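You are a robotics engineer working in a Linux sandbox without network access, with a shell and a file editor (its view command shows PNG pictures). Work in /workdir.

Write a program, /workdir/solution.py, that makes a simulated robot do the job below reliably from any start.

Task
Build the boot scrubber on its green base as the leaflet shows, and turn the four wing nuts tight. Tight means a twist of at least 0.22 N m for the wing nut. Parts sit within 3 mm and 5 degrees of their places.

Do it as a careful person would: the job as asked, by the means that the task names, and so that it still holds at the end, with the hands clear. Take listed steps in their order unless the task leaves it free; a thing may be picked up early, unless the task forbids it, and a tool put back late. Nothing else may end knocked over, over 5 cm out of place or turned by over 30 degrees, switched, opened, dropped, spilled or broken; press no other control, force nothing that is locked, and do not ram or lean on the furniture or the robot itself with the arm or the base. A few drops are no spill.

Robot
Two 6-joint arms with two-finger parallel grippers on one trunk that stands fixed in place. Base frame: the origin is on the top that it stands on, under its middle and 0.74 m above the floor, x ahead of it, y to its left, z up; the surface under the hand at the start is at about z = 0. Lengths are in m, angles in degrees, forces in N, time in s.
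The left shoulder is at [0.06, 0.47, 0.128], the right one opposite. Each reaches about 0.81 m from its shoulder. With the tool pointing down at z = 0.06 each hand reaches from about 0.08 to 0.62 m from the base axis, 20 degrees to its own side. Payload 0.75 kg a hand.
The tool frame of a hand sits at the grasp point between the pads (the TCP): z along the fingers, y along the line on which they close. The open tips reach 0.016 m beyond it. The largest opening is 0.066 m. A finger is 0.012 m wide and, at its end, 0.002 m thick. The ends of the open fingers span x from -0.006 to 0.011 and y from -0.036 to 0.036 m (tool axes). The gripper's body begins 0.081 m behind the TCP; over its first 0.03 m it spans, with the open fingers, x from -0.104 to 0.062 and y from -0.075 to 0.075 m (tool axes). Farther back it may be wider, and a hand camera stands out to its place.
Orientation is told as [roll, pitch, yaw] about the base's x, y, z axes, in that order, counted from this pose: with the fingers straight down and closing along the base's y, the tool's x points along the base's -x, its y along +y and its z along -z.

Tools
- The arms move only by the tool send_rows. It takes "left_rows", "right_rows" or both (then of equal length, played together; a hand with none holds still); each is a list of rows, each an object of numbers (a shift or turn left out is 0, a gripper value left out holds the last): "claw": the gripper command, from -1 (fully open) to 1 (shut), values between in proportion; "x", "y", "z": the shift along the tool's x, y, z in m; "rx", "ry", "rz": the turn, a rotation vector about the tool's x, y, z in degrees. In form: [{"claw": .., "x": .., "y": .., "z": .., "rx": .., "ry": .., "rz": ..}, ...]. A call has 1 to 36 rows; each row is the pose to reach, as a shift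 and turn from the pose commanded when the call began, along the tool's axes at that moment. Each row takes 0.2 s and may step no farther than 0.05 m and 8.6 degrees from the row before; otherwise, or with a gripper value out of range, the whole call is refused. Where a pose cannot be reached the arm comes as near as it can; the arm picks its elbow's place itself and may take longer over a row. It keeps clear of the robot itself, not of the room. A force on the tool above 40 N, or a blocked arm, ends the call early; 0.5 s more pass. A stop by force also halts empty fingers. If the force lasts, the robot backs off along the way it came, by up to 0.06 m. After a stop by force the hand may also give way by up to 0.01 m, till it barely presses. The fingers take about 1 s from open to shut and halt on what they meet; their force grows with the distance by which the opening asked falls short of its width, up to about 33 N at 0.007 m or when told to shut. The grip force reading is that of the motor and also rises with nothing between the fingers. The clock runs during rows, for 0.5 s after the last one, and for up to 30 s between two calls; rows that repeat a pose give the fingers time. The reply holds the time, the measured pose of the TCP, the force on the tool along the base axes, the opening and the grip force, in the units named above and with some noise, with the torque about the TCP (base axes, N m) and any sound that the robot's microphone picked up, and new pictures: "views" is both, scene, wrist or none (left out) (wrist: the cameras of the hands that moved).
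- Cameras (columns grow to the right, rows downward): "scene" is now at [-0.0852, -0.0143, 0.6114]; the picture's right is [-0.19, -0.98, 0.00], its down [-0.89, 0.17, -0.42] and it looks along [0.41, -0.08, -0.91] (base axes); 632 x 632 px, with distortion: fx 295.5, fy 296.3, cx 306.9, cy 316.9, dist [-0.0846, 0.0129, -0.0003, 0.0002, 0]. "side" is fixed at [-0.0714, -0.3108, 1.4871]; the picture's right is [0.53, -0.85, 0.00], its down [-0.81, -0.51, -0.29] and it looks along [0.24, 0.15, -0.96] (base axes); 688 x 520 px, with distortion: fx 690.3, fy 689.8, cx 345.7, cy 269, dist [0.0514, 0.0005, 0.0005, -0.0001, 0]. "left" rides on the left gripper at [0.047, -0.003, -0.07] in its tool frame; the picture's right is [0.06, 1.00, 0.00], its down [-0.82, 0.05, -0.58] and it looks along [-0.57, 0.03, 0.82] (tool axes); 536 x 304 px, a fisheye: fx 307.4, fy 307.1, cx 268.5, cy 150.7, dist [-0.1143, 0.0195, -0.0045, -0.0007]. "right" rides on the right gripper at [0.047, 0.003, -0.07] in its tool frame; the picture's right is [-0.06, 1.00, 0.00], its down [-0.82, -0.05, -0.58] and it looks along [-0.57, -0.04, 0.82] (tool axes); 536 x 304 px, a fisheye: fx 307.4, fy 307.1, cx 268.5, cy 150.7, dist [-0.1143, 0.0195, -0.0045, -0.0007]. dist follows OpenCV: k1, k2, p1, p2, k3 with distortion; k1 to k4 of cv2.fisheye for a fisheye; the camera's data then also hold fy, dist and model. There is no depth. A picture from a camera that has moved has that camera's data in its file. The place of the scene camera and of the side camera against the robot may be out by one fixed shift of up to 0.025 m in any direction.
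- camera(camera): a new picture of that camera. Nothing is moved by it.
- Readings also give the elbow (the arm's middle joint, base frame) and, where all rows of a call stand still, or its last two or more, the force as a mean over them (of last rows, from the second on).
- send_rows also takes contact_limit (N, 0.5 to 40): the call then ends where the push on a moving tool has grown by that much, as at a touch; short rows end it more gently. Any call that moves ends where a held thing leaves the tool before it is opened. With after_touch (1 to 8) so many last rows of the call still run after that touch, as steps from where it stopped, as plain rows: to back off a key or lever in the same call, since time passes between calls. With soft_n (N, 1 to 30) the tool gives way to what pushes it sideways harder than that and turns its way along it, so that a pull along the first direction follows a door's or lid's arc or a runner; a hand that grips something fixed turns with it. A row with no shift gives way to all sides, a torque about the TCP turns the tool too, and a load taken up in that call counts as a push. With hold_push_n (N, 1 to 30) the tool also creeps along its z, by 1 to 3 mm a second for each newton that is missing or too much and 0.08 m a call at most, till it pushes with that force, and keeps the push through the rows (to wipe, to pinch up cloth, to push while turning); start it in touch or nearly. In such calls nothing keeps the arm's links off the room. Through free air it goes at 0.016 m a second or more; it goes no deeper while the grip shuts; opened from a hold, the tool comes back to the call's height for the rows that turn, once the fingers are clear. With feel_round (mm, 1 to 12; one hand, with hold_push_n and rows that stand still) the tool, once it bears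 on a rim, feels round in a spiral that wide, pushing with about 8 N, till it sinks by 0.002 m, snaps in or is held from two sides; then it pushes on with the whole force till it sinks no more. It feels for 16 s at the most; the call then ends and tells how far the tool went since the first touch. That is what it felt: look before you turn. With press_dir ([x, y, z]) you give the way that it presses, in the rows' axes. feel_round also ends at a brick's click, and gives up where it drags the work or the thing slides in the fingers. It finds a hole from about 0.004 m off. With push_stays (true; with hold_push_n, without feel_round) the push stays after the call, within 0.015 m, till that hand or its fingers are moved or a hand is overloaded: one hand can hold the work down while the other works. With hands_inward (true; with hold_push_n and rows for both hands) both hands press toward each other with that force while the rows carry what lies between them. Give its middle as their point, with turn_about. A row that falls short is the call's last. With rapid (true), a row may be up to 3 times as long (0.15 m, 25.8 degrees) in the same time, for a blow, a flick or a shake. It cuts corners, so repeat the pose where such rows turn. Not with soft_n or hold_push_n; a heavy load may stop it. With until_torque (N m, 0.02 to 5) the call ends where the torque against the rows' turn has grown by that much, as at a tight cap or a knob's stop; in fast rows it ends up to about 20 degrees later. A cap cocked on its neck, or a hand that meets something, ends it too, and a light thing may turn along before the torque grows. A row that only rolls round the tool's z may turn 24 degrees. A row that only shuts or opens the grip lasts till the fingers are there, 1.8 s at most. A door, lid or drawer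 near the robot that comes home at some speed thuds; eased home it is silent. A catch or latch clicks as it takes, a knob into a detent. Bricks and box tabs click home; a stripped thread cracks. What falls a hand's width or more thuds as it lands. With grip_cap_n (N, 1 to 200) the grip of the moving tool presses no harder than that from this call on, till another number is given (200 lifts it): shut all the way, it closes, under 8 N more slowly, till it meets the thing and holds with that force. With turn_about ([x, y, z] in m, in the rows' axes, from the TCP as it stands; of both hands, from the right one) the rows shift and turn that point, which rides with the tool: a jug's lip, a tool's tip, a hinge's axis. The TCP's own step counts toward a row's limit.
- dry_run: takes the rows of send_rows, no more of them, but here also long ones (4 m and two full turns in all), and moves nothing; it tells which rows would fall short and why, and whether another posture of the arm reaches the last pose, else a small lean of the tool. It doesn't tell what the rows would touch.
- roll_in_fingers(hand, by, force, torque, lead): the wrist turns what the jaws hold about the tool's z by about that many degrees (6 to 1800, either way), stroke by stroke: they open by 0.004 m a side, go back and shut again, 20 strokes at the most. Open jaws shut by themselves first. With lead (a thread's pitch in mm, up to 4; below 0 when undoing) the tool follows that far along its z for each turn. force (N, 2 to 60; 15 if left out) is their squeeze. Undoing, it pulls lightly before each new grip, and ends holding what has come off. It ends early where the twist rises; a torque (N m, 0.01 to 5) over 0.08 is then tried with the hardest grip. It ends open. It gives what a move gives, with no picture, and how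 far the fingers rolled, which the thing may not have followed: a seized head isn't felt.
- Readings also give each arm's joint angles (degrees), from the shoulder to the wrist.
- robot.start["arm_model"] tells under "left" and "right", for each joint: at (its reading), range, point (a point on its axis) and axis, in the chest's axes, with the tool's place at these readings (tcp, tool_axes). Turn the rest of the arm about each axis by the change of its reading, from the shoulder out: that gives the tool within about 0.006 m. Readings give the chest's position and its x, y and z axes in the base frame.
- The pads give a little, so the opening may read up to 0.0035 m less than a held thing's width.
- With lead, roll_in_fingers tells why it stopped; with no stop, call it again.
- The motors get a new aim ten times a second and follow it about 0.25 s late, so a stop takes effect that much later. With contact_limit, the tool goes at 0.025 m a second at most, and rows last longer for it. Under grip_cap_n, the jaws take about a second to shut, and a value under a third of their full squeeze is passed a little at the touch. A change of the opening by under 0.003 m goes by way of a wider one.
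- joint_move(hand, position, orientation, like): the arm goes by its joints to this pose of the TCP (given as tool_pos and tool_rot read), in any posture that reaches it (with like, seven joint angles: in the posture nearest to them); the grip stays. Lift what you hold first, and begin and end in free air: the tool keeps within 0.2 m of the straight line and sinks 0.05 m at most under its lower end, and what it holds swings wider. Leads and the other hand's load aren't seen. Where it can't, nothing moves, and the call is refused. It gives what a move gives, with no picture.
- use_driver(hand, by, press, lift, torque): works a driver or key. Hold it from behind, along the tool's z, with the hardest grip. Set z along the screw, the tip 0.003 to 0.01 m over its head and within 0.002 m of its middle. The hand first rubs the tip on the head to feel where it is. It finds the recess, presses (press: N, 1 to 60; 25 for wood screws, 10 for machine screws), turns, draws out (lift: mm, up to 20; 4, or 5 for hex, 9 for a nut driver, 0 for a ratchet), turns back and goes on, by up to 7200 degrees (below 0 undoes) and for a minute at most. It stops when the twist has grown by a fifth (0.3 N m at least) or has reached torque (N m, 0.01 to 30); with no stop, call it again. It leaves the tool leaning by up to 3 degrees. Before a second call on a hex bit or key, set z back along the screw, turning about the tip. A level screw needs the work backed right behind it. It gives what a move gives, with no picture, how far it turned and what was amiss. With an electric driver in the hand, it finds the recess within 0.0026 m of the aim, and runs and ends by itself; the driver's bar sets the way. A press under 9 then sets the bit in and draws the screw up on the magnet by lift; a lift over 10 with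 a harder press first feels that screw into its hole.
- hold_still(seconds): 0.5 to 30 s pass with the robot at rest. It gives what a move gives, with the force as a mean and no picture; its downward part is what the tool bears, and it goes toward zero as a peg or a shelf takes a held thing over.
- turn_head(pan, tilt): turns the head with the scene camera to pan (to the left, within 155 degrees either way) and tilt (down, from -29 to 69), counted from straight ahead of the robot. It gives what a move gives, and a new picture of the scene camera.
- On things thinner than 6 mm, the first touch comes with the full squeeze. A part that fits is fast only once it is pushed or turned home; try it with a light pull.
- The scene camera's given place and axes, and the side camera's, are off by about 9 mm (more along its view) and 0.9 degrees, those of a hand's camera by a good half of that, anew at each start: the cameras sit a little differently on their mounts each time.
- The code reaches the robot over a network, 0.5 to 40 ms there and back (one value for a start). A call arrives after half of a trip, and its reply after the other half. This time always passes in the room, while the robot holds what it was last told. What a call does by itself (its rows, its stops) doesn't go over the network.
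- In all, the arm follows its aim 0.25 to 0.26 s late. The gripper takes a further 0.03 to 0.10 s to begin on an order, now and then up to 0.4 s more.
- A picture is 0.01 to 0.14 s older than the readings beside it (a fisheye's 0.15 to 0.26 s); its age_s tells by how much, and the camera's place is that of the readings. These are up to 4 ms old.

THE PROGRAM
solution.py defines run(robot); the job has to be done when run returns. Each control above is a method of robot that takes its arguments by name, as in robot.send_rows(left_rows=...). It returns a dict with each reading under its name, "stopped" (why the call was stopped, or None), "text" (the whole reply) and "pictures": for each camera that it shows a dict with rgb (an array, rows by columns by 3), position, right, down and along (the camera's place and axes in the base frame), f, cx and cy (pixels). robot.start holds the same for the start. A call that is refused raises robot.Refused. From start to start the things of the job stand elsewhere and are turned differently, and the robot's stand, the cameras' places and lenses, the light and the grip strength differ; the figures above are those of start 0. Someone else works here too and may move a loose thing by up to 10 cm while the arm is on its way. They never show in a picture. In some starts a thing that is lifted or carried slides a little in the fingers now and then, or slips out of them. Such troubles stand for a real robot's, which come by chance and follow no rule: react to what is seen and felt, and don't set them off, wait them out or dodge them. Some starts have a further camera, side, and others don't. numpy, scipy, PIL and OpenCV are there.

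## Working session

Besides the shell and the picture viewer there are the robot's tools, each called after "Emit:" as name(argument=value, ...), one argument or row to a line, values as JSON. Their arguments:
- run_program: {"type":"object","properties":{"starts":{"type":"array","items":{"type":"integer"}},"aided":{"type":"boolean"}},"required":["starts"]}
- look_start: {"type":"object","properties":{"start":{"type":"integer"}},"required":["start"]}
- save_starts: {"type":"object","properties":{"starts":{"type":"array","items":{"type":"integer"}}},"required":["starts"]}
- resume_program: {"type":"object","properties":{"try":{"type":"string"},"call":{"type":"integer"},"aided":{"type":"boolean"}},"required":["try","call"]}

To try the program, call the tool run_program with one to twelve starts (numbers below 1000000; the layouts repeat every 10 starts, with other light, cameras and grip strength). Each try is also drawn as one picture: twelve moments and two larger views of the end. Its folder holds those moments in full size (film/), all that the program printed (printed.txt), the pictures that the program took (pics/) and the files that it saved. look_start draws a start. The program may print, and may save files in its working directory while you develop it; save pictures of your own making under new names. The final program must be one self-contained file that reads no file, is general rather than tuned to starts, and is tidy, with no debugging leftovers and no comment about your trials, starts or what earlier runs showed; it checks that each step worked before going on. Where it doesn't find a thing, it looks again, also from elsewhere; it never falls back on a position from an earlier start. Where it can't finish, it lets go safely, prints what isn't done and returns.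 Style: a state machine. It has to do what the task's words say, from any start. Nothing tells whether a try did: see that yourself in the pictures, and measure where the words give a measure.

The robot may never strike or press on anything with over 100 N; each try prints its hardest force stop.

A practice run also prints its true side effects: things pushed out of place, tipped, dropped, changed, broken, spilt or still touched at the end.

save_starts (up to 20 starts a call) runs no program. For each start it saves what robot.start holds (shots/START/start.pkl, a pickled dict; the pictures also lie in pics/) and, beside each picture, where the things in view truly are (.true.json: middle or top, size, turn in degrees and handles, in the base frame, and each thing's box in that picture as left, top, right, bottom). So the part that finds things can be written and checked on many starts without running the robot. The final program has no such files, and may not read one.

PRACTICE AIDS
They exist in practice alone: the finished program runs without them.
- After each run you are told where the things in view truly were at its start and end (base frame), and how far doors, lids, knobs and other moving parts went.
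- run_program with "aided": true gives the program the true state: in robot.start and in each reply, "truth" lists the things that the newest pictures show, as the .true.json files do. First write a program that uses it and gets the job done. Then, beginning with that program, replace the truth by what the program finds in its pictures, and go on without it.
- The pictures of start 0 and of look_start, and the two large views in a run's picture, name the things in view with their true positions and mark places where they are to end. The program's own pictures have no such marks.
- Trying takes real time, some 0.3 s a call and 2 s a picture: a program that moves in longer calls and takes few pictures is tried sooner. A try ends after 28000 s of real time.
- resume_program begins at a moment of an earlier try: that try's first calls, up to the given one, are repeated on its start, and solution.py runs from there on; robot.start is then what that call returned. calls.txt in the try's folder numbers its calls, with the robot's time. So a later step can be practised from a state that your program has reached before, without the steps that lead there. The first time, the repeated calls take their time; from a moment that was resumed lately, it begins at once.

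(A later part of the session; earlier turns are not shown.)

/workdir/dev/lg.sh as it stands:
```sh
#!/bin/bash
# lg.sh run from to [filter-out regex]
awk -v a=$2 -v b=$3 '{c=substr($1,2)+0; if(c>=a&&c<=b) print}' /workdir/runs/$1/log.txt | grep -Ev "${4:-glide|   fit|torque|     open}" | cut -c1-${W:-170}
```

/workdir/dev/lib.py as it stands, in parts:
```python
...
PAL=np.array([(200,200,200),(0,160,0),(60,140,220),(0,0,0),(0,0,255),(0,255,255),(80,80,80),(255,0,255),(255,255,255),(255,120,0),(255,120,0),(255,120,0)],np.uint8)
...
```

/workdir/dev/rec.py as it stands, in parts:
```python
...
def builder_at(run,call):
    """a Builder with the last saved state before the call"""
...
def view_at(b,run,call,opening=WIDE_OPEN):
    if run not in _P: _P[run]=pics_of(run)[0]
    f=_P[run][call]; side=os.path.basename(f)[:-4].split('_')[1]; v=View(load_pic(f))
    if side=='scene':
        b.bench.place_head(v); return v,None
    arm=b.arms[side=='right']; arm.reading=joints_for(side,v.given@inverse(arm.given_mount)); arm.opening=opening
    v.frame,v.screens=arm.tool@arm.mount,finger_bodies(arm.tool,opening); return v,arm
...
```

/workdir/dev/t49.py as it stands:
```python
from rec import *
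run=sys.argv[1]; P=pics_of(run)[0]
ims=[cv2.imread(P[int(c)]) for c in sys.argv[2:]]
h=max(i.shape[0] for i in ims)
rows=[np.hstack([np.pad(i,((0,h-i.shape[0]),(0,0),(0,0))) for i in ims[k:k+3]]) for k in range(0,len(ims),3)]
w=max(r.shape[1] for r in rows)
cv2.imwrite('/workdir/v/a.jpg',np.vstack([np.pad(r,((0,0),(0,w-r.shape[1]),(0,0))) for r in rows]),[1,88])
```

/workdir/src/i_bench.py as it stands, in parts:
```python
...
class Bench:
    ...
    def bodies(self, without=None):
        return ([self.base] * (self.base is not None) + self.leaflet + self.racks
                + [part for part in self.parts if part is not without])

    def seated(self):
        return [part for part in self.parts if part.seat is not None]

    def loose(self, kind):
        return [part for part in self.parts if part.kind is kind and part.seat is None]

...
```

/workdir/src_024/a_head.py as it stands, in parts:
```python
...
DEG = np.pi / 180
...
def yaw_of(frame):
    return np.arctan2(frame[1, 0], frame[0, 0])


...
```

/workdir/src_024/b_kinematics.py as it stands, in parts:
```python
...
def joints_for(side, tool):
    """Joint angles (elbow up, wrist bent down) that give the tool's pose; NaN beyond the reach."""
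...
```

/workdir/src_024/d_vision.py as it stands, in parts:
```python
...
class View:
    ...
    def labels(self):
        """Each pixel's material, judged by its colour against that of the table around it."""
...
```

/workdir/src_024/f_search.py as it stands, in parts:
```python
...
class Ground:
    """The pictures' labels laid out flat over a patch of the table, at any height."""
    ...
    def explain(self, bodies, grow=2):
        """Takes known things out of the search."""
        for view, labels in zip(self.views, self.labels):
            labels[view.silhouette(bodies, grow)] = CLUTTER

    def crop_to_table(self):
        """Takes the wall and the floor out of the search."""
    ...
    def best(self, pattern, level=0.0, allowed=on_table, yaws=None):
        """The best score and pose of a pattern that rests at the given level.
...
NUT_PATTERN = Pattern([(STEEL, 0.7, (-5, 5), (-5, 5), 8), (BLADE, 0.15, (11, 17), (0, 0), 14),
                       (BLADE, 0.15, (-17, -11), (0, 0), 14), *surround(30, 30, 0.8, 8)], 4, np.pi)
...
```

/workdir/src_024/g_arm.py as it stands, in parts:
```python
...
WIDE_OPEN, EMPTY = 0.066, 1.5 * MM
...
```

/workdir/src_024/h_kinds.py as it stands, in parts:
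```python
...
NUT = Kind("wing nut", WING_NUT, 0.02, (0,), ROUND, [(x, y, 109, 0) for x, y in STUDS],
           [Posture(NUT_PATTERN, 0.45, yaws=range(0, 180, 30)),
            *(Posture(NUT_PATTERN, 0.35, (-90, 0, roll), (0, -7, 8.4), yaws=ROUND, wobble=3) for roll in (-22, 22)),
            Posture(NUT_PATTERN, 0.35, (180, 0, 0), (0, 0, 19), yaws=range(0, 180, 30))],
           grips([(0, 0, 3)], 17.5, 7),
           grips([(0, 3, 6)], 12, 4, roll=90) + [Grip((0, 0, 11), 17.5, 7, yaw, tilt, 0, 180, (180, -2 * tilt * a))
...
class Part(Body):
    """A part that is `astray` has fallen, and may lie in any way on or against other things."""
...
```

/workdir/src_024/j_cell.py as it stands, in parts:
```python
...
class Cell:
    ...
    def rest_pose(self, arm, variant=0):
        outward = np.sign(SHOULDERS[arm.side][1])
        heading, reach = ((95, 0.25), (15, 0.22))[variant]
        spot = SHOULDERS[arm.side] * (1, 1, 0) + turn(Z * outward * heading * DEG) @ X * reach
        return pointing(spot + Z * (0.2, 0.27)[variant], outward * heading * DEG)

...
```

View /workdir/v/a.jpg

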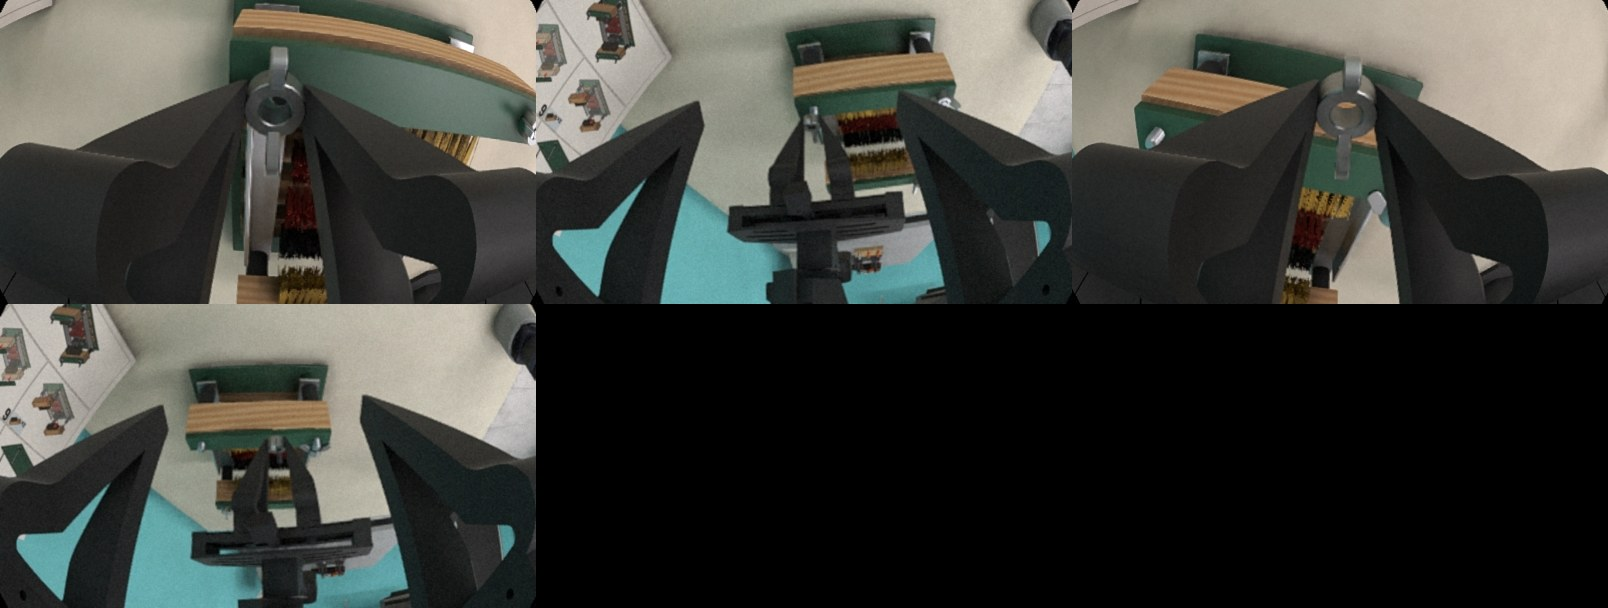

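```bash
cd /workdir; W=200 dev/lg.sh 024_start63 1279 1345 "glide|torque|   open|place_head" | head -60; W=200 dev/lg.sh 024_start63 1778 1796 "torque|   open|   fit" | tail -22; cat runs/024_start63/printed.txt | cut -c1-200
```

```text
[1279 2970 c110] == lay_down
[1285 2990 c110] == choose
[1285 2990 c110] == review
[1289 3005 c110]   go_and_see l True
[1290 3005 c110]    fit d1290_3_track_base.jpg 8/71 | 0.0 -0.2 0.0 0.0 -0.0 -0.0
[1290 3005 c110]   track_base False [312.49 151.72   2.21] 0.79
[1293 3015 c112]    fit d1293_4_track_base.jpg 26/57 | 0.6 0.8 0.0 -0.0 0.0 -0.2
[1293 3015 c112]   track_base False [312.49 151.72   2.21] 0.79
[1295 3027 c112]   go_and_see r True
[1296 3027 c112]    fit d1296_5_track_base.jpg 0/72 | 0.0 -0.0 0.0 -0.0 -0.0 -0.0
[1296 3027 c112]   track_base False [312.49 151.72   2.21] 0.79
[1299 3039 c113]    fit d1299_6_track_base.jpg 26/57 | 0.6 1.0 0.0 -0.0 0.0 -0.2
[1299 3039 c113]   track_base False [312.49 151.72   2.21] 0.79
[1301 3050 c113]   go_and_see l True
[1302 3050 c114]    fit d1302_7_track_base.jpg 9/50 | -0.0 0.5 -0.0 -0.0 0.0 0.1
[1302 3050 c114]   track_base False [312.49 151.72   2.21] 0.79
[1305 3061 c115]    fit d1305_8_track_base.jpg 26/57 | 0.6 0.9 0.0 -0.0 0.0 -0.2
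[1305 3061 c115]   track_base False [312.49 151.72   2.21] 0.79
[1305 3061 c115] SETBACK review Setback('the base is lost') 
[1305 3061 c115] == recover
[1305 3061 c115] == choose
[1305 3061 c115] == review
[1306 3070 c115]   go_and_see l True
[1307 3070 c115]    fit d1307_9_track_base.jpg 6/72 | 0.0 -0.8 0.0 0.0 -0.0 -0.2
[1307 3070 c115]   track_base False [312.49 151.72   2.21] 0.79
[1309 3079 c117]    fit d1309_0_track_base.jpg 26/57 | 0.6 0.9 0.0 -0.0 0.0 -0.2
[1309 3079 c117]   track_base False [312.49 151.72   2.21] 0.79
[1311 3090 c117]   go_and_see r True
[1312 3090 c117]    fit d1312_1_track_base.jpg 2/75 | 0.0 -0.0 0.0 0.0 0.0 0.0
[1312 3090 c117]   track_base False [312.49 151.72   2.21] 0.79
[1315 3102 c118]    fit d1315_2_track_base.jpg 26/57 | 0.6 1.0 0.0 -0.0 0.0 -0.2
[1315 3102 c118]   track_base False [312.49 151.72   2.21] 0.79
[1317 3114 c118]   go_and_see l True
[1318 3114 c119]    fit d1318_3_track_base.jpg 10/50 | -0.1 -0.1 -0.0 -0.0 -0.0 0.0
[1318 3114 c119]   track_base False [312.49 151.72   2.21] 0.79
[1322 3126 c120]    fit d1322_4_track_base.jpg 27/56 | 1.6 0.0 0.0 0.0 0.0 -0.2
[1322 3126 c120]   track_base True [425.91 161.01   2.21] -10.88
[1322 3126 c120] SETBACK review Setback('the base is lost') 
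[1322 3126 c120] == recover
[1322 3126 c120] == choose
[1322 3126 c120] == review
[1324 3136 c120]   go_and_see l True
[1325 3136 c120]    fit d1325_5_track_base.jpg 49/74 | -0.6 -0.5 -0.0 0.0 -0.0 -0.7
[1325 3136 c120]   track_base True [425.97 164.59   2.21] -10.62
[1325 3136 c120] == choose
[1330 3149 c121] stock win(595,91) win(659,360) win(491,384)
[1330 3149 c126] == search
[1333 3166 c126] == choose
[1333 3166 c129] == search
[1335 3172 c129] == choose
[1335 3172 c139] == search
[1340 3192 c140] == choose
[1340 3192 c150] == inspect left wing nut seat None tilt 0 at [611. 344.   0.] 43 to [280. 350.]
[1341 3206 c150]   go_and_see l True
[1342 3206 c150]   pinpoint False [611. 344.   0.] 42.7
[1343 3210 c150]   go_and_see l True
[1344 3210 c150]   pinpoint False [611. 344.   0.] 42.7
[1345 3213 c150]   go_and_see l True
[1781 4775 c457]   go_and_see r True
[1781 4775 c457] == align
[1783 4775 c458]   held 0.62 True from target [ 1.8  1.3 31.9 -0.9 -3.3  0. ] in hand [-0.   0.1  0.8 -0.  -2.9 -0.6]
[1784 4777 c458]      glide l z 162.4 err [-0.3 -0.1 -3.   0.3  0.1 -0.1] F [6.1, -7.5, 2.2] o 16.4 
[1785 4778 c458]      glide l z 152.6 err [-0.6 -0.5  0.4 -0.  -0.1 -0.1] F [-8.3, 6.8, -2.8] o 16.4 
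[1787 4778 c459]   held 0.59 True from target [-1.2 -0.2 21.8 -0.2 -1.  -0. ] in hand [ 0.4  0.1  1.4 -0.  -4.1 -0.2]
[1787 4778 c459] == insert
[1788 4781 c459]      glide l z 148.3 err [ 1.9 -0.4  3.8 -0.6 -0.6  0.1] F [-0.5, 0.3, 1.6] o 16.4 
[1789 4783 c459]      glide l z 145.3 err [ 0.2  1.2 -5.   0.4  0.4  0. ] F [3.6, -2.4, 3.0] o 16.4 
[1790 4785 c459]      glide l z 145.3 err [-0.2 -0.4  5.2 -0.3  0.  -0. ] F [-0.8, 1.2, -2.9] o 16.4 
[1791 4787 c459]      glide l z 145.3 err [ 0.3 -0.6  2.6 -0.4 -0.1  0. ] F [8.8, -8.1, 1.9] o 16.4 
[1792 4789 c459]      glide l z 145.3 err [ 0.   1.5  0.2  0.5 -0.1  0.1] F [2.0, -0.6, -0.2] o 16.4 
[1793 4791 c459] !! send_rows stopped in row 10 (left hand): the force on the tool passed its limit at 58 N (the reading {'heard': 'thud'} []
[1793 4791 c459]      glide l z 137.8 err [ 7.9 -5.6 25.2 -3.6 -3.6  0.3] F [3.1, -2.6, -0.1] o 0.0 STOP
[1793 4791 c459] SETBACK insert Setback('the wing nut has slipped out') 
[1793 4791 c459] == give_up
[1794 4796 c459] !! send_rows stopped in row 20 (left hand): the force on the tool changed by as much as was asked; the  {} []
[1794 4796 c459]      glide l z 16.0 err [  5.2   0.6 112.4  -2.2  -2.3   0.6] F [-4.4, 4.0, -1.9] o 0.0 STOP
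[1795 4797 c459] == finish
setback in bring: dropped on purpose
setback in bring: dropped on purpose
setback in bring: dropped on purpose
setback in bring: dropped on purpose
setback in verify: the wing nut is not seen in its seat
setback in align: the base is not where it was
setback in review: the base is lost
setback in review: the base is lost
setback in search: no wing nut is found that can be taken
setback in search: no wing nut is found that can be taken
setback in search: no wing nut is found that can be taken
setback in grasp: the wing nut has been moved
setback in search: no wing nut is found that can be taken
setback in insert: the wing nut has slipped out
not done: 1 x wing nut
t 4832 calls 1805
```

```bash
cd /workdir; grep -l "passed its limit" runs/*/log.txt; grep "passed its limit" runs/*/log.txt | cut -c1-150; grep -c "== start_nut" runs/0{20,22,24}*/log.txt | awk -F: '{s+=$2} END {print s}'; ls runs/024_start63 | grep -v "^d[0-9]\|^state\|^hunt"; ls runs/024_start63/film; cd dev; python3 t49.py 024_start63 1782 1783 1786 1787 1325 1293
```

```text
runs/020_start30/log.txt
runs/020_start34/log.txt
runs/024_start63/log.txt
runs/020_start30/log.txt:[1344 3178 c76] !! send_rows stopped in row 13 (right hand): the force on the tool passed its limit at 43 N (the readin {'sto
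runs/020_start30/log.txt:[1391 3315 c79] !! send_rows stopped in row 10 (right hand): the force on the tool passed its limit at 41 N (the readin {'sto
runs/020_start30/log.txt:[1392 3318 c79] !! send_rows stopped in row 14 (right hand): the force on the tool passed its limit at 42 N (the readin {'sto
runs/020_start30/log.txt:[1395 3319 c79] !! send_rows stopped in row 4 (right hand): the force on the tool passed its limit at 41 N (the reading {'sto
runs/020_start30/log.txt:[1396 3323 c79] !! send_rows stopped in row 15 (right hand): the force on the tool passed its limit at 42 N (the readin {'sto
runs/020_start30/log.txt:[1442 3446 c82] !! send_rows stopped in row 12 (right hand): the force on the tool passed its limit at 42 N (the readin {'sto
runs/020_start30/log.txt:[1445 3447 c82] !! send_rows stopped in row 3 (right hand): the force on the tool passed its limit at 44 N (the reading {'sto
runs/020_start30/log.txt:[1446 3450 c82] !! send_rows stopped in row 13 (right hand): the force on the tool passed its limit at 42 N (the readin {'sto
runs/020_start30/log.txt:[1449 3452 c82] !! send_rows stopped in row 3 (right hand): the force on the tool passed its limit at 40 N (the reading {'sto
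runs/020_start30/log.txt:[1465 3473 c83] !! send_rows stopped in row 11 (right hand): the force on the tool passed its limit at 42 N (the readin {'sto
runs/020_start30/log.txt:[1511 3590 c86] !! send_rows stopped in row 10 (right hand): the force on the tool passed its limit at 40 N (the readin {'sto
runs/020_start30/log.txt:[1512 3593 c86] !! send_rows stopped in row 16 (right hand): the force on the tool passed its limit at 41 N (the readin {'sto
runs/020_start30/log.txt:[1515 3594 c86] !! send_rows stopped in row 3 (right hand): the force on the tool passed its limit at 41 N (the reading {'sto
runs/020_start30/log.txt:[1516 3598 c86] !! send_rows stopped in row 14 (right hand): the force on the tool passed its limit at 40 N (the readin {'sto
runs/020_start30/log.txt:[1519 3599 c86] !! send_rows stopped in row 3 (right hand): the force on the tool passed its limit at 40 N (the reading {'sto
runs/020_start30/log.txt:[1563 3721 c89] !! send_rows stopped in row 9 (right hand): the force on the tool passed its limit at 40 N (the reading {'sto
runs/020_start30/log.txt:[1564 3724 c89] !! send_rows stopped in row 14 (right hand): the force on the tool passed its limit at 43 N (the readin {'sto
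runs/020_start30/log.txt:[1617 3851 c92] !! send_rows stopped in row 11 (right hand): the force on the tool passed its limit at 41 N (the readin {'sto
runs/020_start30/log.txt:[1623 3862 c93] !! send_rows stopped in row 15 (right hand): the force on the tool passed its limit at 41 N (the readin {'sto
runs/020_start30/log.txt:[1628 3866 c94] !! send_rows stopped in row 9 (right hand): the force on the tool passed its limit at 40 N (the reading {'sto
runs/020_start34/log.txt:[1060 2308 c62] !! send_rows stopped in row 23 (right hand): the force on the tool passed its limit at 40 N (the readin {'sto
runs/024_start63/log.txt:[1272 2961 c109] !! send_rows stopped in row 2 (left hand): the force on the tool passed its limit at 40 N (the readings {} [
runs/024_start63/log.txt:[1793 4791 c459] !! send_rows stopped in row 10 (left hand): the force on the tool passed its limit at 58 N (the reading {'he
81
calls.txt
film
film.png
log.txt
moves.pkl
pics
printed.txt
solution.py
00_0s.png
01_1134s.png
02_1757s.png
03_2999s.png
04_3147s.png
05_3787s.png
06_3835s.png
07_4189s.png
08_4316s.png
09_4601s.png
10_4616s.png
11_4832s.png
```

View /workdir/v/a.jpg

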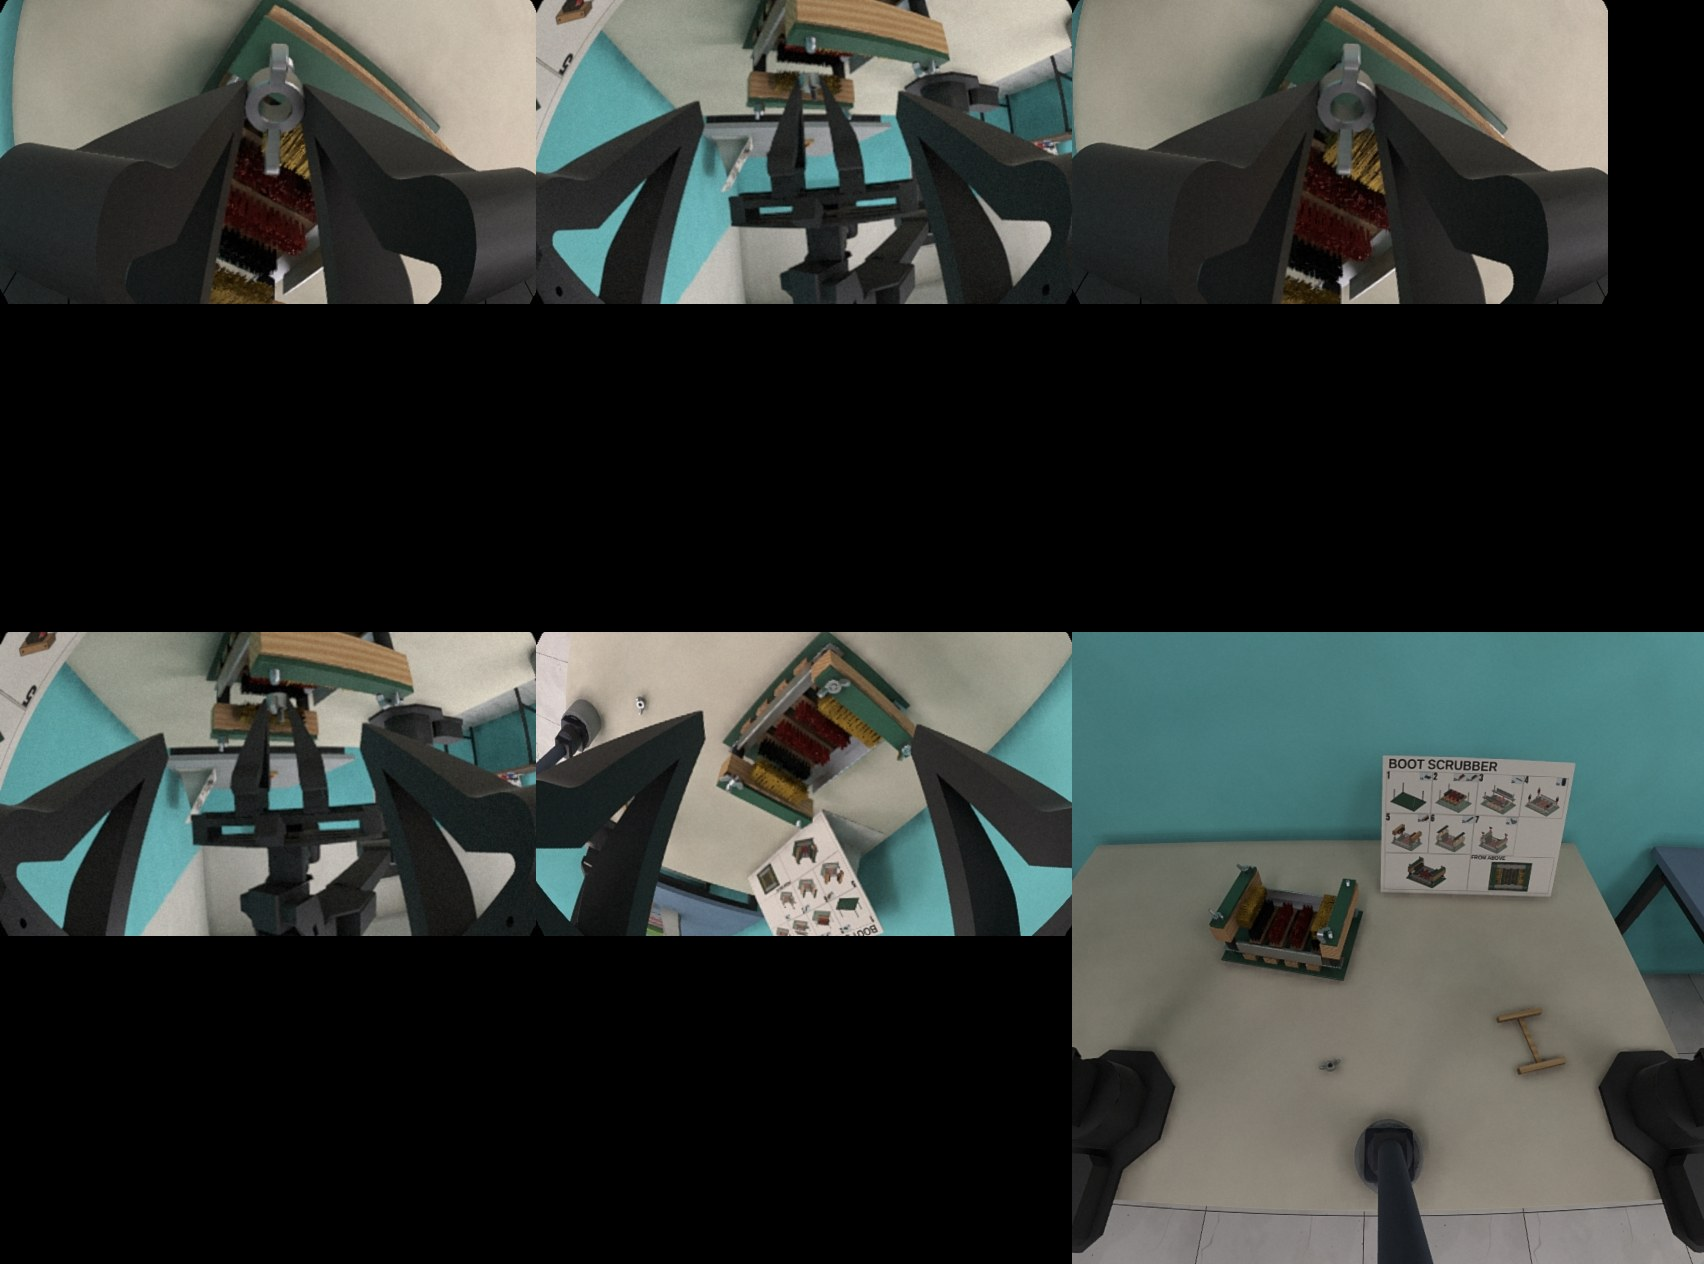

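View /workdir/runs/024_start63/film.png

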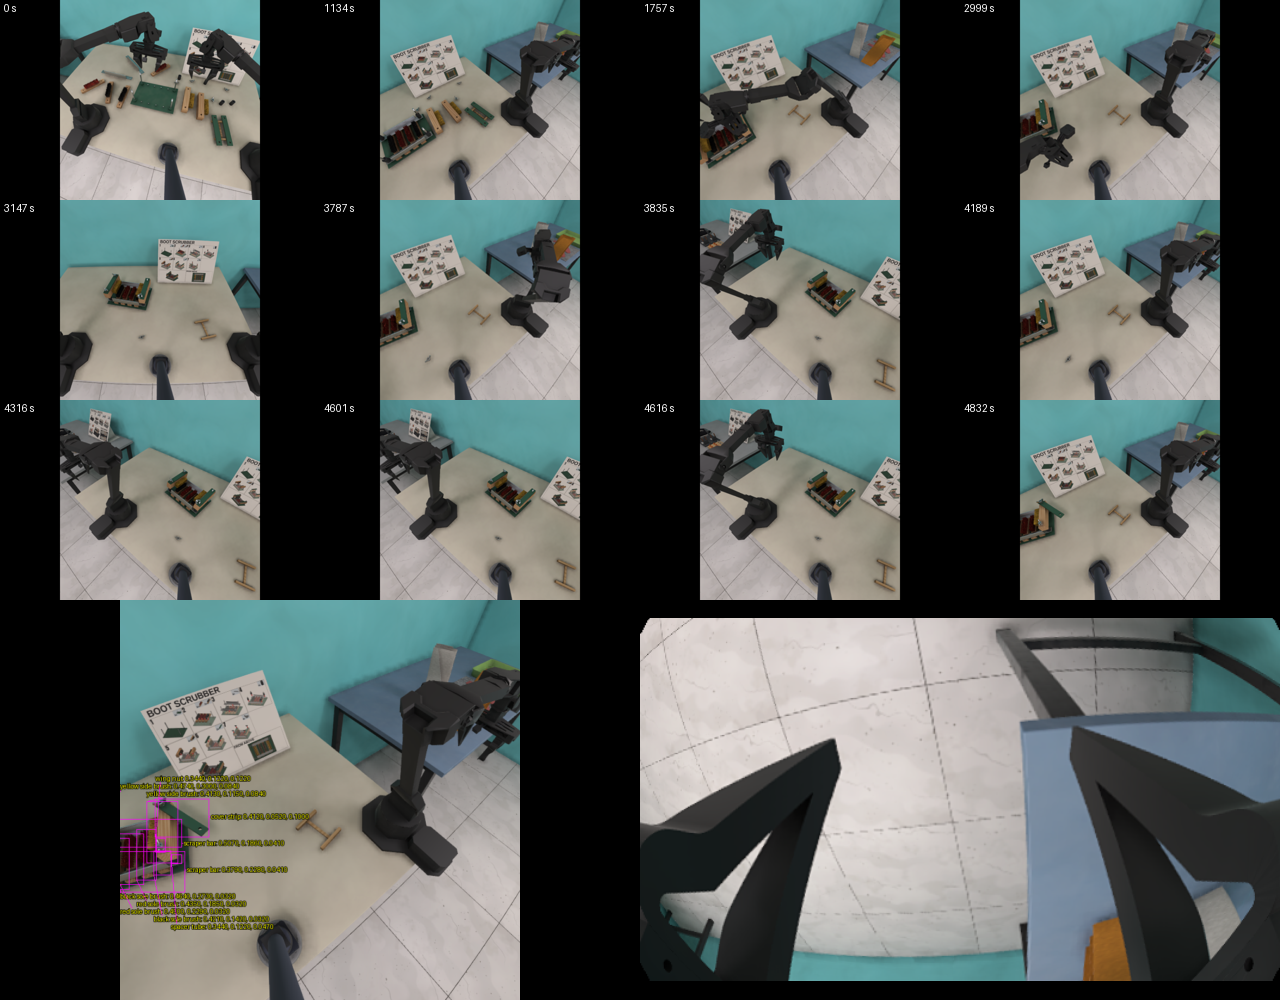

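```bash
cd /workdir; W=200 dev/lg.sh 024_start63 680 1160 "glide|torque|   open|   fit|go_and_see|agree|held|== (align|insert|lower|bring|run_down|tighten|start_nut|choose|count_in|verify)|on_pegs|still_there" | head -50; python3 - <<'E'
import json,glob
T=json.load(open(glob.glob('/workdir/shots/3/pics/*scene*.true.json')[0]))
T=T if isinstance(T,list) else T.get('things',T)
for t in T:
    if 'strip' in t['name'] or 'nut' in t['name']: print(t)
E
```

```text
[684 1498 c60]   pinpoint True [139.    2.2  -0.9] 89.9
[684 1498 c60] == grasp left cover strip seat 1 tilt 0 at [139.   2.  -1.] 90 to [314. 262.]
[694 1519 c60] DROP strip f 0.74 [300. 181. 229.] from base [-13.  31. 227.]
[695 1520 c60] !! send_rows  {'heard': 'thud'} []
[696 1521 c60] SETBACK bring Setback('dropped on purpose') 
[696 1521 c60] == recover
[698 1523 c60] == review
[700 1526 c60]   track_base True [313.79 150.12   2.21] -0.06
[709 1556 c64]   TRACE cover strip True 3 [298. 183.  55.] up [0.02 0.02 1.  ]
[714 1576 c65] stock cov(298,182) win(495,-316) win(379,-215) win(503,-71) win(462,28)
[714 1576 c65] == grasp left cover strip seat 1 tilt 8 at [298. 183.  55.] 155 to [314. 262.]
[760 1669 c67] stock win(495,-316) win(379,-215) win(503,-71) win(462,28)
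[760 1669 c67] == inspect right wing nut seat 0 tilt 0 at [ 495. -316.    0.] 171 to [246.  38.]
[763 1679 c68]   pinpoint True [ 491.8 -313.2   -0.1] 74.2
[763 1679 c68] == grasp right wing nut seat 0 tilt 0 at [ 492. -313.   -0.] 74 to [246.  38.]
[789 1733 c70]   FEEL (np.float64(0.00700039132806735), 0.003)
[883 1953 c72] == inspect right wing nut seat None tilt 0 at [ 379. -216.    0.] 179 to [140.   0.]
[885 1957 c72]   pinpoint True [ 379.6 -214.9   -0.2] -4.4
[885 1957 c72] == grasp right wing nut seat None tilt 0 at [ 380. -215.   -0.] -4 to [140.   0.]
[893 1973 c73] == lay_down
[899 1988 c73] == inspect left wing nut seat 1 tilt 0 at [140.   0.   0.] 90 to [246. 262.]
[903 2006 c73]   pinpoint True [137.1   2.2  -0.3] 90.5
[903 2006 c73] == grasp left wing nut seat 1 tilt 0 at [137.   2.  -0.] 90 to [246. 262.]
[1012 2268 c76] == inspect right wing nut seat None tilt 8 at [503. -72.   0.] 9 to [140.   0.]
[1015 2273 c77]   pinpoint True [502.9 -71.    0. ] 108.9
[1015 2273 c77] == grasp right wing nut seat None tilt 8 at [503. -71.   0.] 109 to [140.   0.]
[1028 2299 c77] == lay_down
[1034 2316 c77] == inspect left wing nut seat 3 tilt 0 at [140.   0.   0.] 90 to [382. 262.]
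[1038 2334 c78]   pinpoint True [136.6   0.4  -0.3] 91.0
[1038 2334 c78] == grasp left wing nut seat 3 tilt 0 at [137.   0.  -0.] 91 to [382. 262.]
[1066 2401 c80]   FEEL (np.float64(0.006999608674679807), 0.003)
[1155 2619 c82] SETBACK verify Setback('the wing nut is not seen in its seat') 
[1155 2619 c82] == recover
[1156 2620 c82] == review
{'name': 'cover strip', 'centre': [0.184, -0.235, 0.018], 'size': [0.028, 0.17, 0.008], 'yaw': -79.0, 'tilt': 0, 'foot_top_z': [0.014, 0.022], 'box': [487, 385, 529, 492]}
{'name': 'cover strip', 'centre': [0.196, -0.292, 0.018], 'size': [0.028, 0.17, 0.008], 'yaw': -79.0, 'tilt': 0, 'foot_top_z': [0.014, 0.022], 'box': [518, 387, 566, 495]}
{'name': 'wing nut', 'centre': [0.505, -0.069, 0.01], 'size': [0.039, 0.018, 0.019], 'yaw': 110.0, 'tilt': 0, 'foot_top_z': [0.0, 0.019], 'box': [420, 267, 438, 277]}
{'name': 'wing nut', 'centre': [0.382, -0.215, 0.01], 'size': [0.039, 0.018, 0.019], 'yaw': 0.0, 'tilt': 0, 'foot_top_z': [0.0, 0.019], 'box': [490, 325, 501, 343]}
```

```bash
cd /workdir/dev; sed -n 1,135p ../src/d_vision.py; sed -n 135,204p ../src/f_search.py
```

```text
# ---------------------------------------------------------------- pictures and model fitting

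TONES = np.array([(0.33, 0.33, 0.33), (1.0, -1.0, 0.0), (0.5, 0.5, -1.0)], np.float32)


class View:
    """A picture with its lens and the best known pose of its camera."""

    def __init__(self, picture, frame=None):
        self.rgb = np.asarray(picture["rgb"], np.uint8)
        self.tones = cv2.transform(cv2.GaussianBlur(self.rgb.astype(np.float32), (0, 0), 0.7), TONES)
        self.focal = np.array([picture["f"], picture.get("fy", picture["f"])])
        self.centre = np.array([picture["cx"], picture["cy"]])
        self.dist = np.asarray(picture.get("dist", np.zeros(5)), float)
        self.fisheye = picture.get("model") == "fisheye"
        axes = np.array([picture["right"], picture["down"], picture["along"]], float).T
        self.given = pose(picture["position"], Rotation.from_matrix(axes).as_matrix())
        self.frame = self.given if frame is None else frame
        self.screens = []

    @property
    def eye(self):
        return self.frame[:3, 3]

    def project(self, points):
        local = carry(inverse(self.frame), points)
        if self.fisheye:
            off_axis = np.maximum(norm(local[..., :2]), 1e-9)
            angle = np.arctan2(off_axis, local[..., 2])
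            bent = angle * np.polyval(np.r_[self.dist[3::-1], 1], np.minimum(angle, 1.3) ** 2)
            plane = local[..., :2] * (bent / off_axis)[..., None]
        else:
            k1, k2, p1, p2, k3 = self.dist
            x, y = np.moveaxis(local[..., :2] / np.maximum(local[..., 2:], 1e-3), -1, 0)
            r2 = np.minimum(x * x + y * y, 3.0)
            scale = 1 + r2 * (k1 + r2 * (k2 + r2 * k3))
            plane = np.stack([x * scale + 2 * p1 * x * y + p2 * (r2 + 2 * x * x),
                              y * scale + 2 * p2 * x * y + p1 * (r2 + 2 * y * y)], -1)
        return plane * self.focal + self.centre

    def rays(self, pixels):
        plane = ((np.asarray(pixels, float) - self.centre) / self.focal).reshape(-1, 1, 2)
        undistort = cv2.fisheye.undistortPoints if self.fisheye else cv2.undistortPoints
        plane = undistort(plane, np.eye(3), self.dist).reshape(-1, 2)
        return unit(np.c_[plane, np.ones(len(plane))]) @ self.frame[:3, :3].T

    def on_level(self, pixels, height):
        rays = self.rays(pixels)
        return self.eye + rays * ((height - self.eye[2]) / np.minimum(rays[:, 2:], -1e-3))

    def shows(self, pixels, margin=3):
        size = np.array(self.rgb.shape[1::-1]) - 1
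        inside = ((pixels >= margin) & (pixels <= size - margin)).all(-1)
        return inside & (norm(pixels - self.centre) < 285) if self.fisheye else inside

    def sample(self, image, pixels):
        grid = np.asarray(pixels, np.float32).reshape(len(pixels), -1, 2)
        values = cv2.remap(image, grid, None, cv2.INTER_LINEAR, borderMode=cv2.BORDER_REPLICATE)
        return values.reshape(pixels.shape[:-1] + image.shape[2:])

    def silhouette(self, bodies, grow=0):
        mask = np.zeros(self.rgb.shape[:2], np.uint8)
        for body in bodies:
            for solid in body.solids:
                points = carry(body.frame, solid.wire)
                points = points[unit(points - self.eye) @ self.frame[:3, 2] > 0.3]
                if len(points) > 2:
                    cv2.fillConvexPoly(mask, cv2.convexHull(self.project(points).round().astype(np.int32)), 1)
        return cv2.dilate(mask, np.ones((2 * grow + 1, 2 * grow + 1), np.uint8)) > 0

    def labels(self):
        """Each pixel's material, judged by its colour against that of the table around it."""
        logs = np.log(cv2.GaussianBlur(self.rgb.astype(np.float32), (0, 0), 0.8) + 12)
        tint = cv2.transform(logs, np.array([(1 / 3, 1 / 3, 1 / 3), (1, -1, 0), (0, 1, -1)], np.float32))
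        small = cv2.resize(tint, None, fx=0.25, fy=0.25, interpolation=cv2.INTER_AREA)
        pixels = np.indices(small.shape[:2])[::-1].reshape(2, -1).T * 4 + 1.5
        seen = (on_table(self.on_level(pixels, 0)) & self.shows(pixels)).reshape(small.shape[:2])
        pale = small[seen & (abs(small - (5.2, 0.05, 0.16)) < (0.8, 0.14, 0.13)).all(-1)]
        table = np.broadcast_to(commonest(pale) if len(pale) else (5.2, 0.05, 0.16), small.shape)
        for _ in range(3):
            plain = (seen & (abs(small - table) < (0.5, 0.045, 0.028)).all(-1)).astype(np.float32)[..., None]
            weight = cv2.GaussianBlur(plain, (0, 0), 10)[..., None]
            table = (cv2.GaussianBlur(small * plain, (0, 0), 10) + 1e-3 * table) / (weight + 1e-3)
        light, reddish, yellowish = np.moveaxis(tint - cv2.resize(table, tint.shape[1::-1]), -1, 0)
        rules = ((RED, (reddish > 0.33) & (yellowish < 0.3)),
                 (YELLOW, (yellowish > 0.33) & (reddish > -0.05)),
                 (GREEN, (reddish < -0.2) & (yellowish > -0.1) & (light < -0.3)),
                 (BLACK, (light < -1.05) | ((light < -0.6) & (yellowish < -0.04))),
                 (WOOD, (reddish > 0.065) & (yellowish > 0.065)),
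                 (STEEL, (yellowish < -0.04) & (reddish + yellowish < -0.11)),
                 (PAPER, yellowish < -0.035),
                 (TABLE, (abs(reddish + 0.03) < 0.1) & (yellowish < 0.065) & (light > -0.6)))
        return np.select([rule for _, rule in rules], [name for name, _ in rules], CLUTTER).astype(np.uint8)


def on_table(points):
    return (points[..., 0] > 0.03) & (points[..., 0] < 0.72) & (abs(points[..., 1]) < 0.74)


def commonest(tints):
    """The middle of the densest cluster of hues."""
    counts, *bins = np.histogram2d(tints[:, 1], tints[:, 2], 50, ((-0.15, 0.35),) * 2)
    peak = np.unravel_index(ndimage.gaussian_filter(counts, 1.5).argmax(), counts.shape)
    distance = norm(tints[:, 1:] - (bins[0][peak[0]], bins[1][peak[1]]))
    return np.median(tints[distance <= distance.min() + 0.03], 0)


class Edges:
    """Points on a body's visible outline, with the colour step expected across each."""

    def __init__(self, view, body, scene, spacing=4.0, clearance=3.0):
        self.view, self.body = view, body
        ends, inner, material = body.outline(view.eye)
        ends_seen = view.project(carry(body.frame, ends))
        length = np.minimum(norm(ends_seen[:, 1] - ends_seen[:, 0]), 600) / spacing
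        count = np.maximum(np.round(length), 1).astype(int)
        edge = np.repeat(np.arange(len(ends)), count)
        along = (np.arange(len(edge)) - np.repeat(np.cumsum(count) - count, count) + 0.5) / count[edge]
        run = ends[edge, 1] - ends[edge, 0]
        points = ends[edge, 0] + run * along[:, None]
        pixels = view.project(carry(body.frame, points))
        tangent = unit(view.project(carry(body.frame, points + unit(run) * 1e-4)) - pixels)
        inward = view.project(carry(body.frame, points + unit(inner[edge] - points) * 1e-4)) - pixels
        normal = tangent[:, ::-1] * (1, -1)
        normal *= -np.sign((normal * inward).sum(1))[:, None]
        self.points, self.pixels, self.normal = points, pixels, normal
        self.weight, self.inside = np.minimum(length / count, 1)[edge], material[edge]
        self.outside = np.full(len(edge), TABLE)
        self.whole = self.weight.sum()
        self.keep(view.shows(pixels) & (self.weight > 0.02))
        if len(self.points):
            self.drop_hidden(list(scene) + view.screens, clearance)

    def keep(self, chosen):
        for view, depth, gains in zip(self.views, self.depths, self.gains):
            pixels, toward = view.project(points), view.eye - points
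            index = np.where(view.shows(pixels), np.round(pixels) @ (1, view.rgb.shape[1]), 0).astype(int)
            facing = 1 if normals is None else 4 * np.maximum((normals * unit(toward)).sum(-1), 0)
            total = total + gains[materials, index] * facing * (norm(toward) < depth[index] + 3 * MM)
        return total / len(self.views)

    def best_poses(self, solids, centre, radius):
        """The poses, turned in any way, at which a shape explains most: (score, pose), best first."""
        random = self.random
        points, normals, materials = skin(solids, 160, random)
        middle = points.mean(0)
        levers = np.maximum(np.sqrt(points.var(0).sum() - points.var(0)), 0.015)

        def scores(places, spins):
            turned = spins.as_matrix().transpose(0, 2, 1)
            return self.gain((points - middle) @ turned + places[:, None], materials, normals @ turned).mean(1)

        spots = random.uniform((-radius, -radius, 0), (radius, radius, 0.13), (60000, 3)) + centre * (1, 1, 0)
        promise = np.max([self.gain(spots, material) for material in set(materials)], 0).clip(0.01) ** 4
        places = spots[random.choice(len(spots), 6000, p=promise / promise.sum())]
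        spins = Rotation.from_quat(random.normal(size=(len(places), 4)))
        score = np.concatenate([scores(places[i:i + 1000], spins[i:i + 1000]) for i in range(0, len(places), 1000)])
        for count, stride in zip(np.geomspace(100, 12, 30).astype(int), np.geomspace(0.012, MM, 30)):
            kept = np.argsort(-score)[:count].repeat(14)
            steps = stride * random.normal(size=(len(kept), 6)) * (random.random((len(kept), 6)) < 0.5)
            steps[::14] = 0
            places = places[kept] + spins[kept].apply(steps[:, :3])
            spins = spins[kept] * Rotation.from_rotvec(steps[:, 3:] / levers)
            score = scores(places, spins)
            best = score.reshape(-1, 14).argmax(1) + np.arange(count) * 14
            places, spins, score = places[best], spins[best], score[best]
        return [(score[i], pose(places[i], spins[i].as_matrix()) @ pose(-middle)) for i in np.argsort(-score)]


def surround(x, y, share, z=0):
    """Slices of bare table on the four sides of a shape."""
    return [(TABLE, share / 4, xs, ys, z) for a in SIGNS
            for xs, ys in (((a * x, a * x), (-y / 2, y / 2)), ((-x / 2, x / 2), (a * y, a * y)))]


def sole_pattern(colour):
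    return Pattern([(colour, 0.25, (-42, 42), (-8, 8), 40), (colour, 0.25, (-42, 42), (-8, 8), 22),
                    (WOOD, 0.25, (-81, -54), (-10, 10), 12), (WOOD, 0.25, (54, 81), (-10, 10), 12)], 9, np.pi)


def fallen_sole_pattern(colour):
    return Pattern([(colour, 0.4, (-42, 42), (20, 41), 22), (WOOD, 0.3, (-81, 81), (3, 13), 26),
                    (WOOD, 0.15, (-81, -54), (3, 13), 8), (WOOD, 0.15, (54, 81), (3, 13), 8)], 8)


BASE_PATTERN = Pattern([(GREEN, 0.2, (-8, 8), (-8, 8), 6), (GREEN, 0.8, (-90, 90), (-130, 130), 6)], 20, np.pi)
SIDE_PATTERN = Pattern([(YELLOW, 0.4, (-45, 45), (22, 42), 33), (WOOD, 0.4, (-81, 81), (-13, 13), 38),
                        (WOOD, 0.2, (-81, 81), (-13, 13), 12)], 11)
FALLEN_SIDE_PATTERN = Pattern([(YELLOW, 0.25, (-45, 45), (-12, 12), 58), (YELLOW, 0.25, (-45, 45), (-12, 12), 40),
                               (WOOD, 0.25, (-81, -58), (-16, 16), 30), (WOOD, 0.25, (58, 81), (-16, 16), 30)], 11, np.pi)
STRIP_PATTERN = Pattern([(GREEN, 1.0, (-82, 82), (-11, 11), 6)], 8, np.pi)
BAR_PATTERN = Pattern([(STEEL, 0.3, (100, 125), (-10, 10), 3), (STEEL, 0.3, (-125, -100), (-10, 10), 3),
                       (BLADE, 0.2, (-90, 90), (-9, 6), 3), (BLADE, 0.2, (-90, 90), (11.5, 11.5), 31)], 8)
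FALLEN_BAR_PATTERN = Pattern([(STEEL, 0.5, (-88, 88), (-6, 16), 2), (BLADE, 0.25, (-125, 125), (-11, -11), 6),
                              (BLADE, 0.25, (-125, 125), (-11, -11), 22)], 8)
SPACER_PATTERN = Pattern([(BLACK, 0.5, (-4, 4), (-4, 4), 28), (BLACK, 0.5, (-4, 4), (-4, 4), 6),
                          *surround(38, 38, 0.8, 18)], 4, 1 * DEG)
FALLEN_SPACER_PATTERN = Pattern([(BLACK, 1.0, (-14, 14), (-6, 6), 12), *surround(34, 24, 0.8, 12)], 4, np.pi)
NUT_PATTERN = Pattern([(STEEL, 0.7, (-5, 5), (-5, 5), 8), (BLADE, 0.15, (11, 17), (0, 0), 14),
                       (BLADE, 0.15, (-17, -11), (0, 0), 14), *surround(30, 30, 0.8, 8)], 4, np.pi)
LEAFLET_PATTERN = Pattern([(PAPER, 0.1, (6, 10), (-4, 4), 12)]
                          + [(PAPER, 0.3, (0.6 * z,) * 2, (-205, 205), z) for z in (12, 130, 250)], 20)
```

```bash
cd /workdir/dev; cat > t51.py <<'E'
from rec import *
run='024_start63'; b=builder_at(run,1325); B=b.bench
print([(p.kind.name,p.frame[:3,3]) for p in B.loose(NUT)])
views=[view_at(b,run,c)[0] for c in (1328,1329,1330)]
for v in views: v.screens=[x for a in b.arms for x in a.bodies(joints_for(a.side,b.cell.rest_pose(a)),WIDE_OPEN)]
g=Ground(views); g.explain(B.leaflet+[HEAD_POLE],4); g.crop_to_table(); g.explain([B.base]+B.seated())
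v=views[1]
cv2.imwrite('/workdir/v/a.jpg',np.hstack([cv2.resize(x[200:480,100:380],None,fx=2.3,fy=2.3,interpolation=cv2.INTER_NEAREST) for x in (v.rgb[...,::-1],PAL[v.labels],PAL[g.labels[1]])]))
for i in range(5):
    s,f=g.best(NUT_PATTERN)
    if f is None: break
    print(s,f[:3,3],yaw_of(f)/DEG); g.explain([Part(NUT,f)])
E
python3 t51.py; W=200 ./lg.sh 024_start63 1345 1700 "glide|torque|   open|   fit|go_and_see|agree|held|== (align|insert|lower|bring|run_down|tighten|start_nut|choose|count_in|verify|search)|on_pegs|still_there" | head -40
```

```text
[('wing nut', array([0.14, 0.1 , 0.  ]))]
0.85 [0.595 0.092 0.   ] 0.0
0.7850001 [0.659 0.36  0.   ] 85.41150521006125
0.6533334 [0.491 0.384 0.   ] 51.246903126036756
0.485 [0.379 0.34  0.   ] 51.246903126036756
0.30333334 [0.139 0.096 0.   ] 102.49380625207351
[1350 3228 c153]   TRACE wing nut False 2 [611. 344.   0.] up [0. 0. 1.]
[1390 3364 c173] SETBACK search Setback('no wing nut is found that can be taken') 
[1390 3364 c173] == recover
[1390 3364 c173] == review
[1393 3376 c173]   track_base True [426.03 165.44   2.21] -10.69
[1398 3389 c174] stock win(663,364) win(587,87) win(491,384)
[1404 3410 c180] stock win(487,384) win(587,87) win(663,356)
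[1411 3442 c189]   TRACE wing nut False 2 [487. 384.   0.] up [0. 0. 1.]
[1418 3470 c192]   TRACE wing nut False 2 [587.  88.   0.] up [0. 0. 1.]
[1425 3494 c195]   TRACE wing nut False 2 [663. 356.   0.] up [0. 0. 1.]
[1432 3522 c199]   TRACE wing nut False 2 [426. 165.   2.] up [-0.  0.  1.]
[1436 3535 c204] == inspect left wing nut seat None tilt 0 at [455. 484.   0.] 85 to [240. 400.]
[1438 3544 c204]   pinpoint False [455. 484.   0.] 85.4
[1440 3547 c204]   pinpoint False [455. 484.   0.] 85.4
[1445 3560 c207]   TRACE wing nut False 2 [455. 484.   0.] up [0. 0. 1.]
[1448 3577 c223] == inspect left wing nut seat None tilt 0 at [603. 296.   0.] 154 to [280. 350.]
[1451 3595 c226]   pinpoint False [603. 296.   0.] 153.7
[1453 3602 c229]   pinpoint False [603. 296.   0.] 153.7
[1459 3621 c232]   TRACE wing nut False 2 [603. 296.   0.] up [0. 0. 1.]
[1504 3787 c269] SETBACK search Setback('no wing nut is found that can be taken') 
[1504 3787 c269] == recover
[1504 3787 c269] == review
[1508 3804 c269]   track_base True [425.79 164.3    2.21] -10.63
[1514 3818 c270] stock win(591,91) win(491,384) win(659,360)
[1519 3838 c276] stock win(595,91) win(667,360) win(491,388)
[1531 3882 c284]   TRACE wing nut False 2 [667. 360.   0.] up [0. 0. 1.]
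[1537 3908 c286]   TRACE wing nut False 2 [491. 388.   0.] up [0. 0. 1.]
[1544 3936 c289]   TRACE wing nut False 2 [426. 164.   2.] up [-0.  0.  1.]
[1550 3959 c307] == inspect left wing nut seat None tilt 0 at [611. 348.   0.] 26 to [280. 350.]
[1552 3975 c307]   pinpoint False [611. 348.   0.] 25.6
[1554 3978 c308]   pinpoint False [611. 348.   0.] 25.6
[1560 3995 c310]   TRACE wing nut False 2 [611. 348.   0.] up [0. 0. 1.]
[1605 4158 c345] SETBACK search Setback('no wing nut is found that can be taken') 
[1605 4158 c345] == recover
[1605 4158 c345] == review
[1609 4176 c345]   track_base True [425.73 163.31   2.21] -10.51
[1614 4189 c346] stock win(595,91) win(663,364) win(491,388)
[1619 4209 c352] stock win(659,358) win(491,384) win(595,91)
[1630 4253 c360]   TRACE wing nut True 2 [526. 301. 114.] up [ 0.92 -0.02 -0.38]
[1635 4272 c365] == grasp left wing nut seat None tilt 42 at [526. 301. 114.] -139 to [280. 350.]
```

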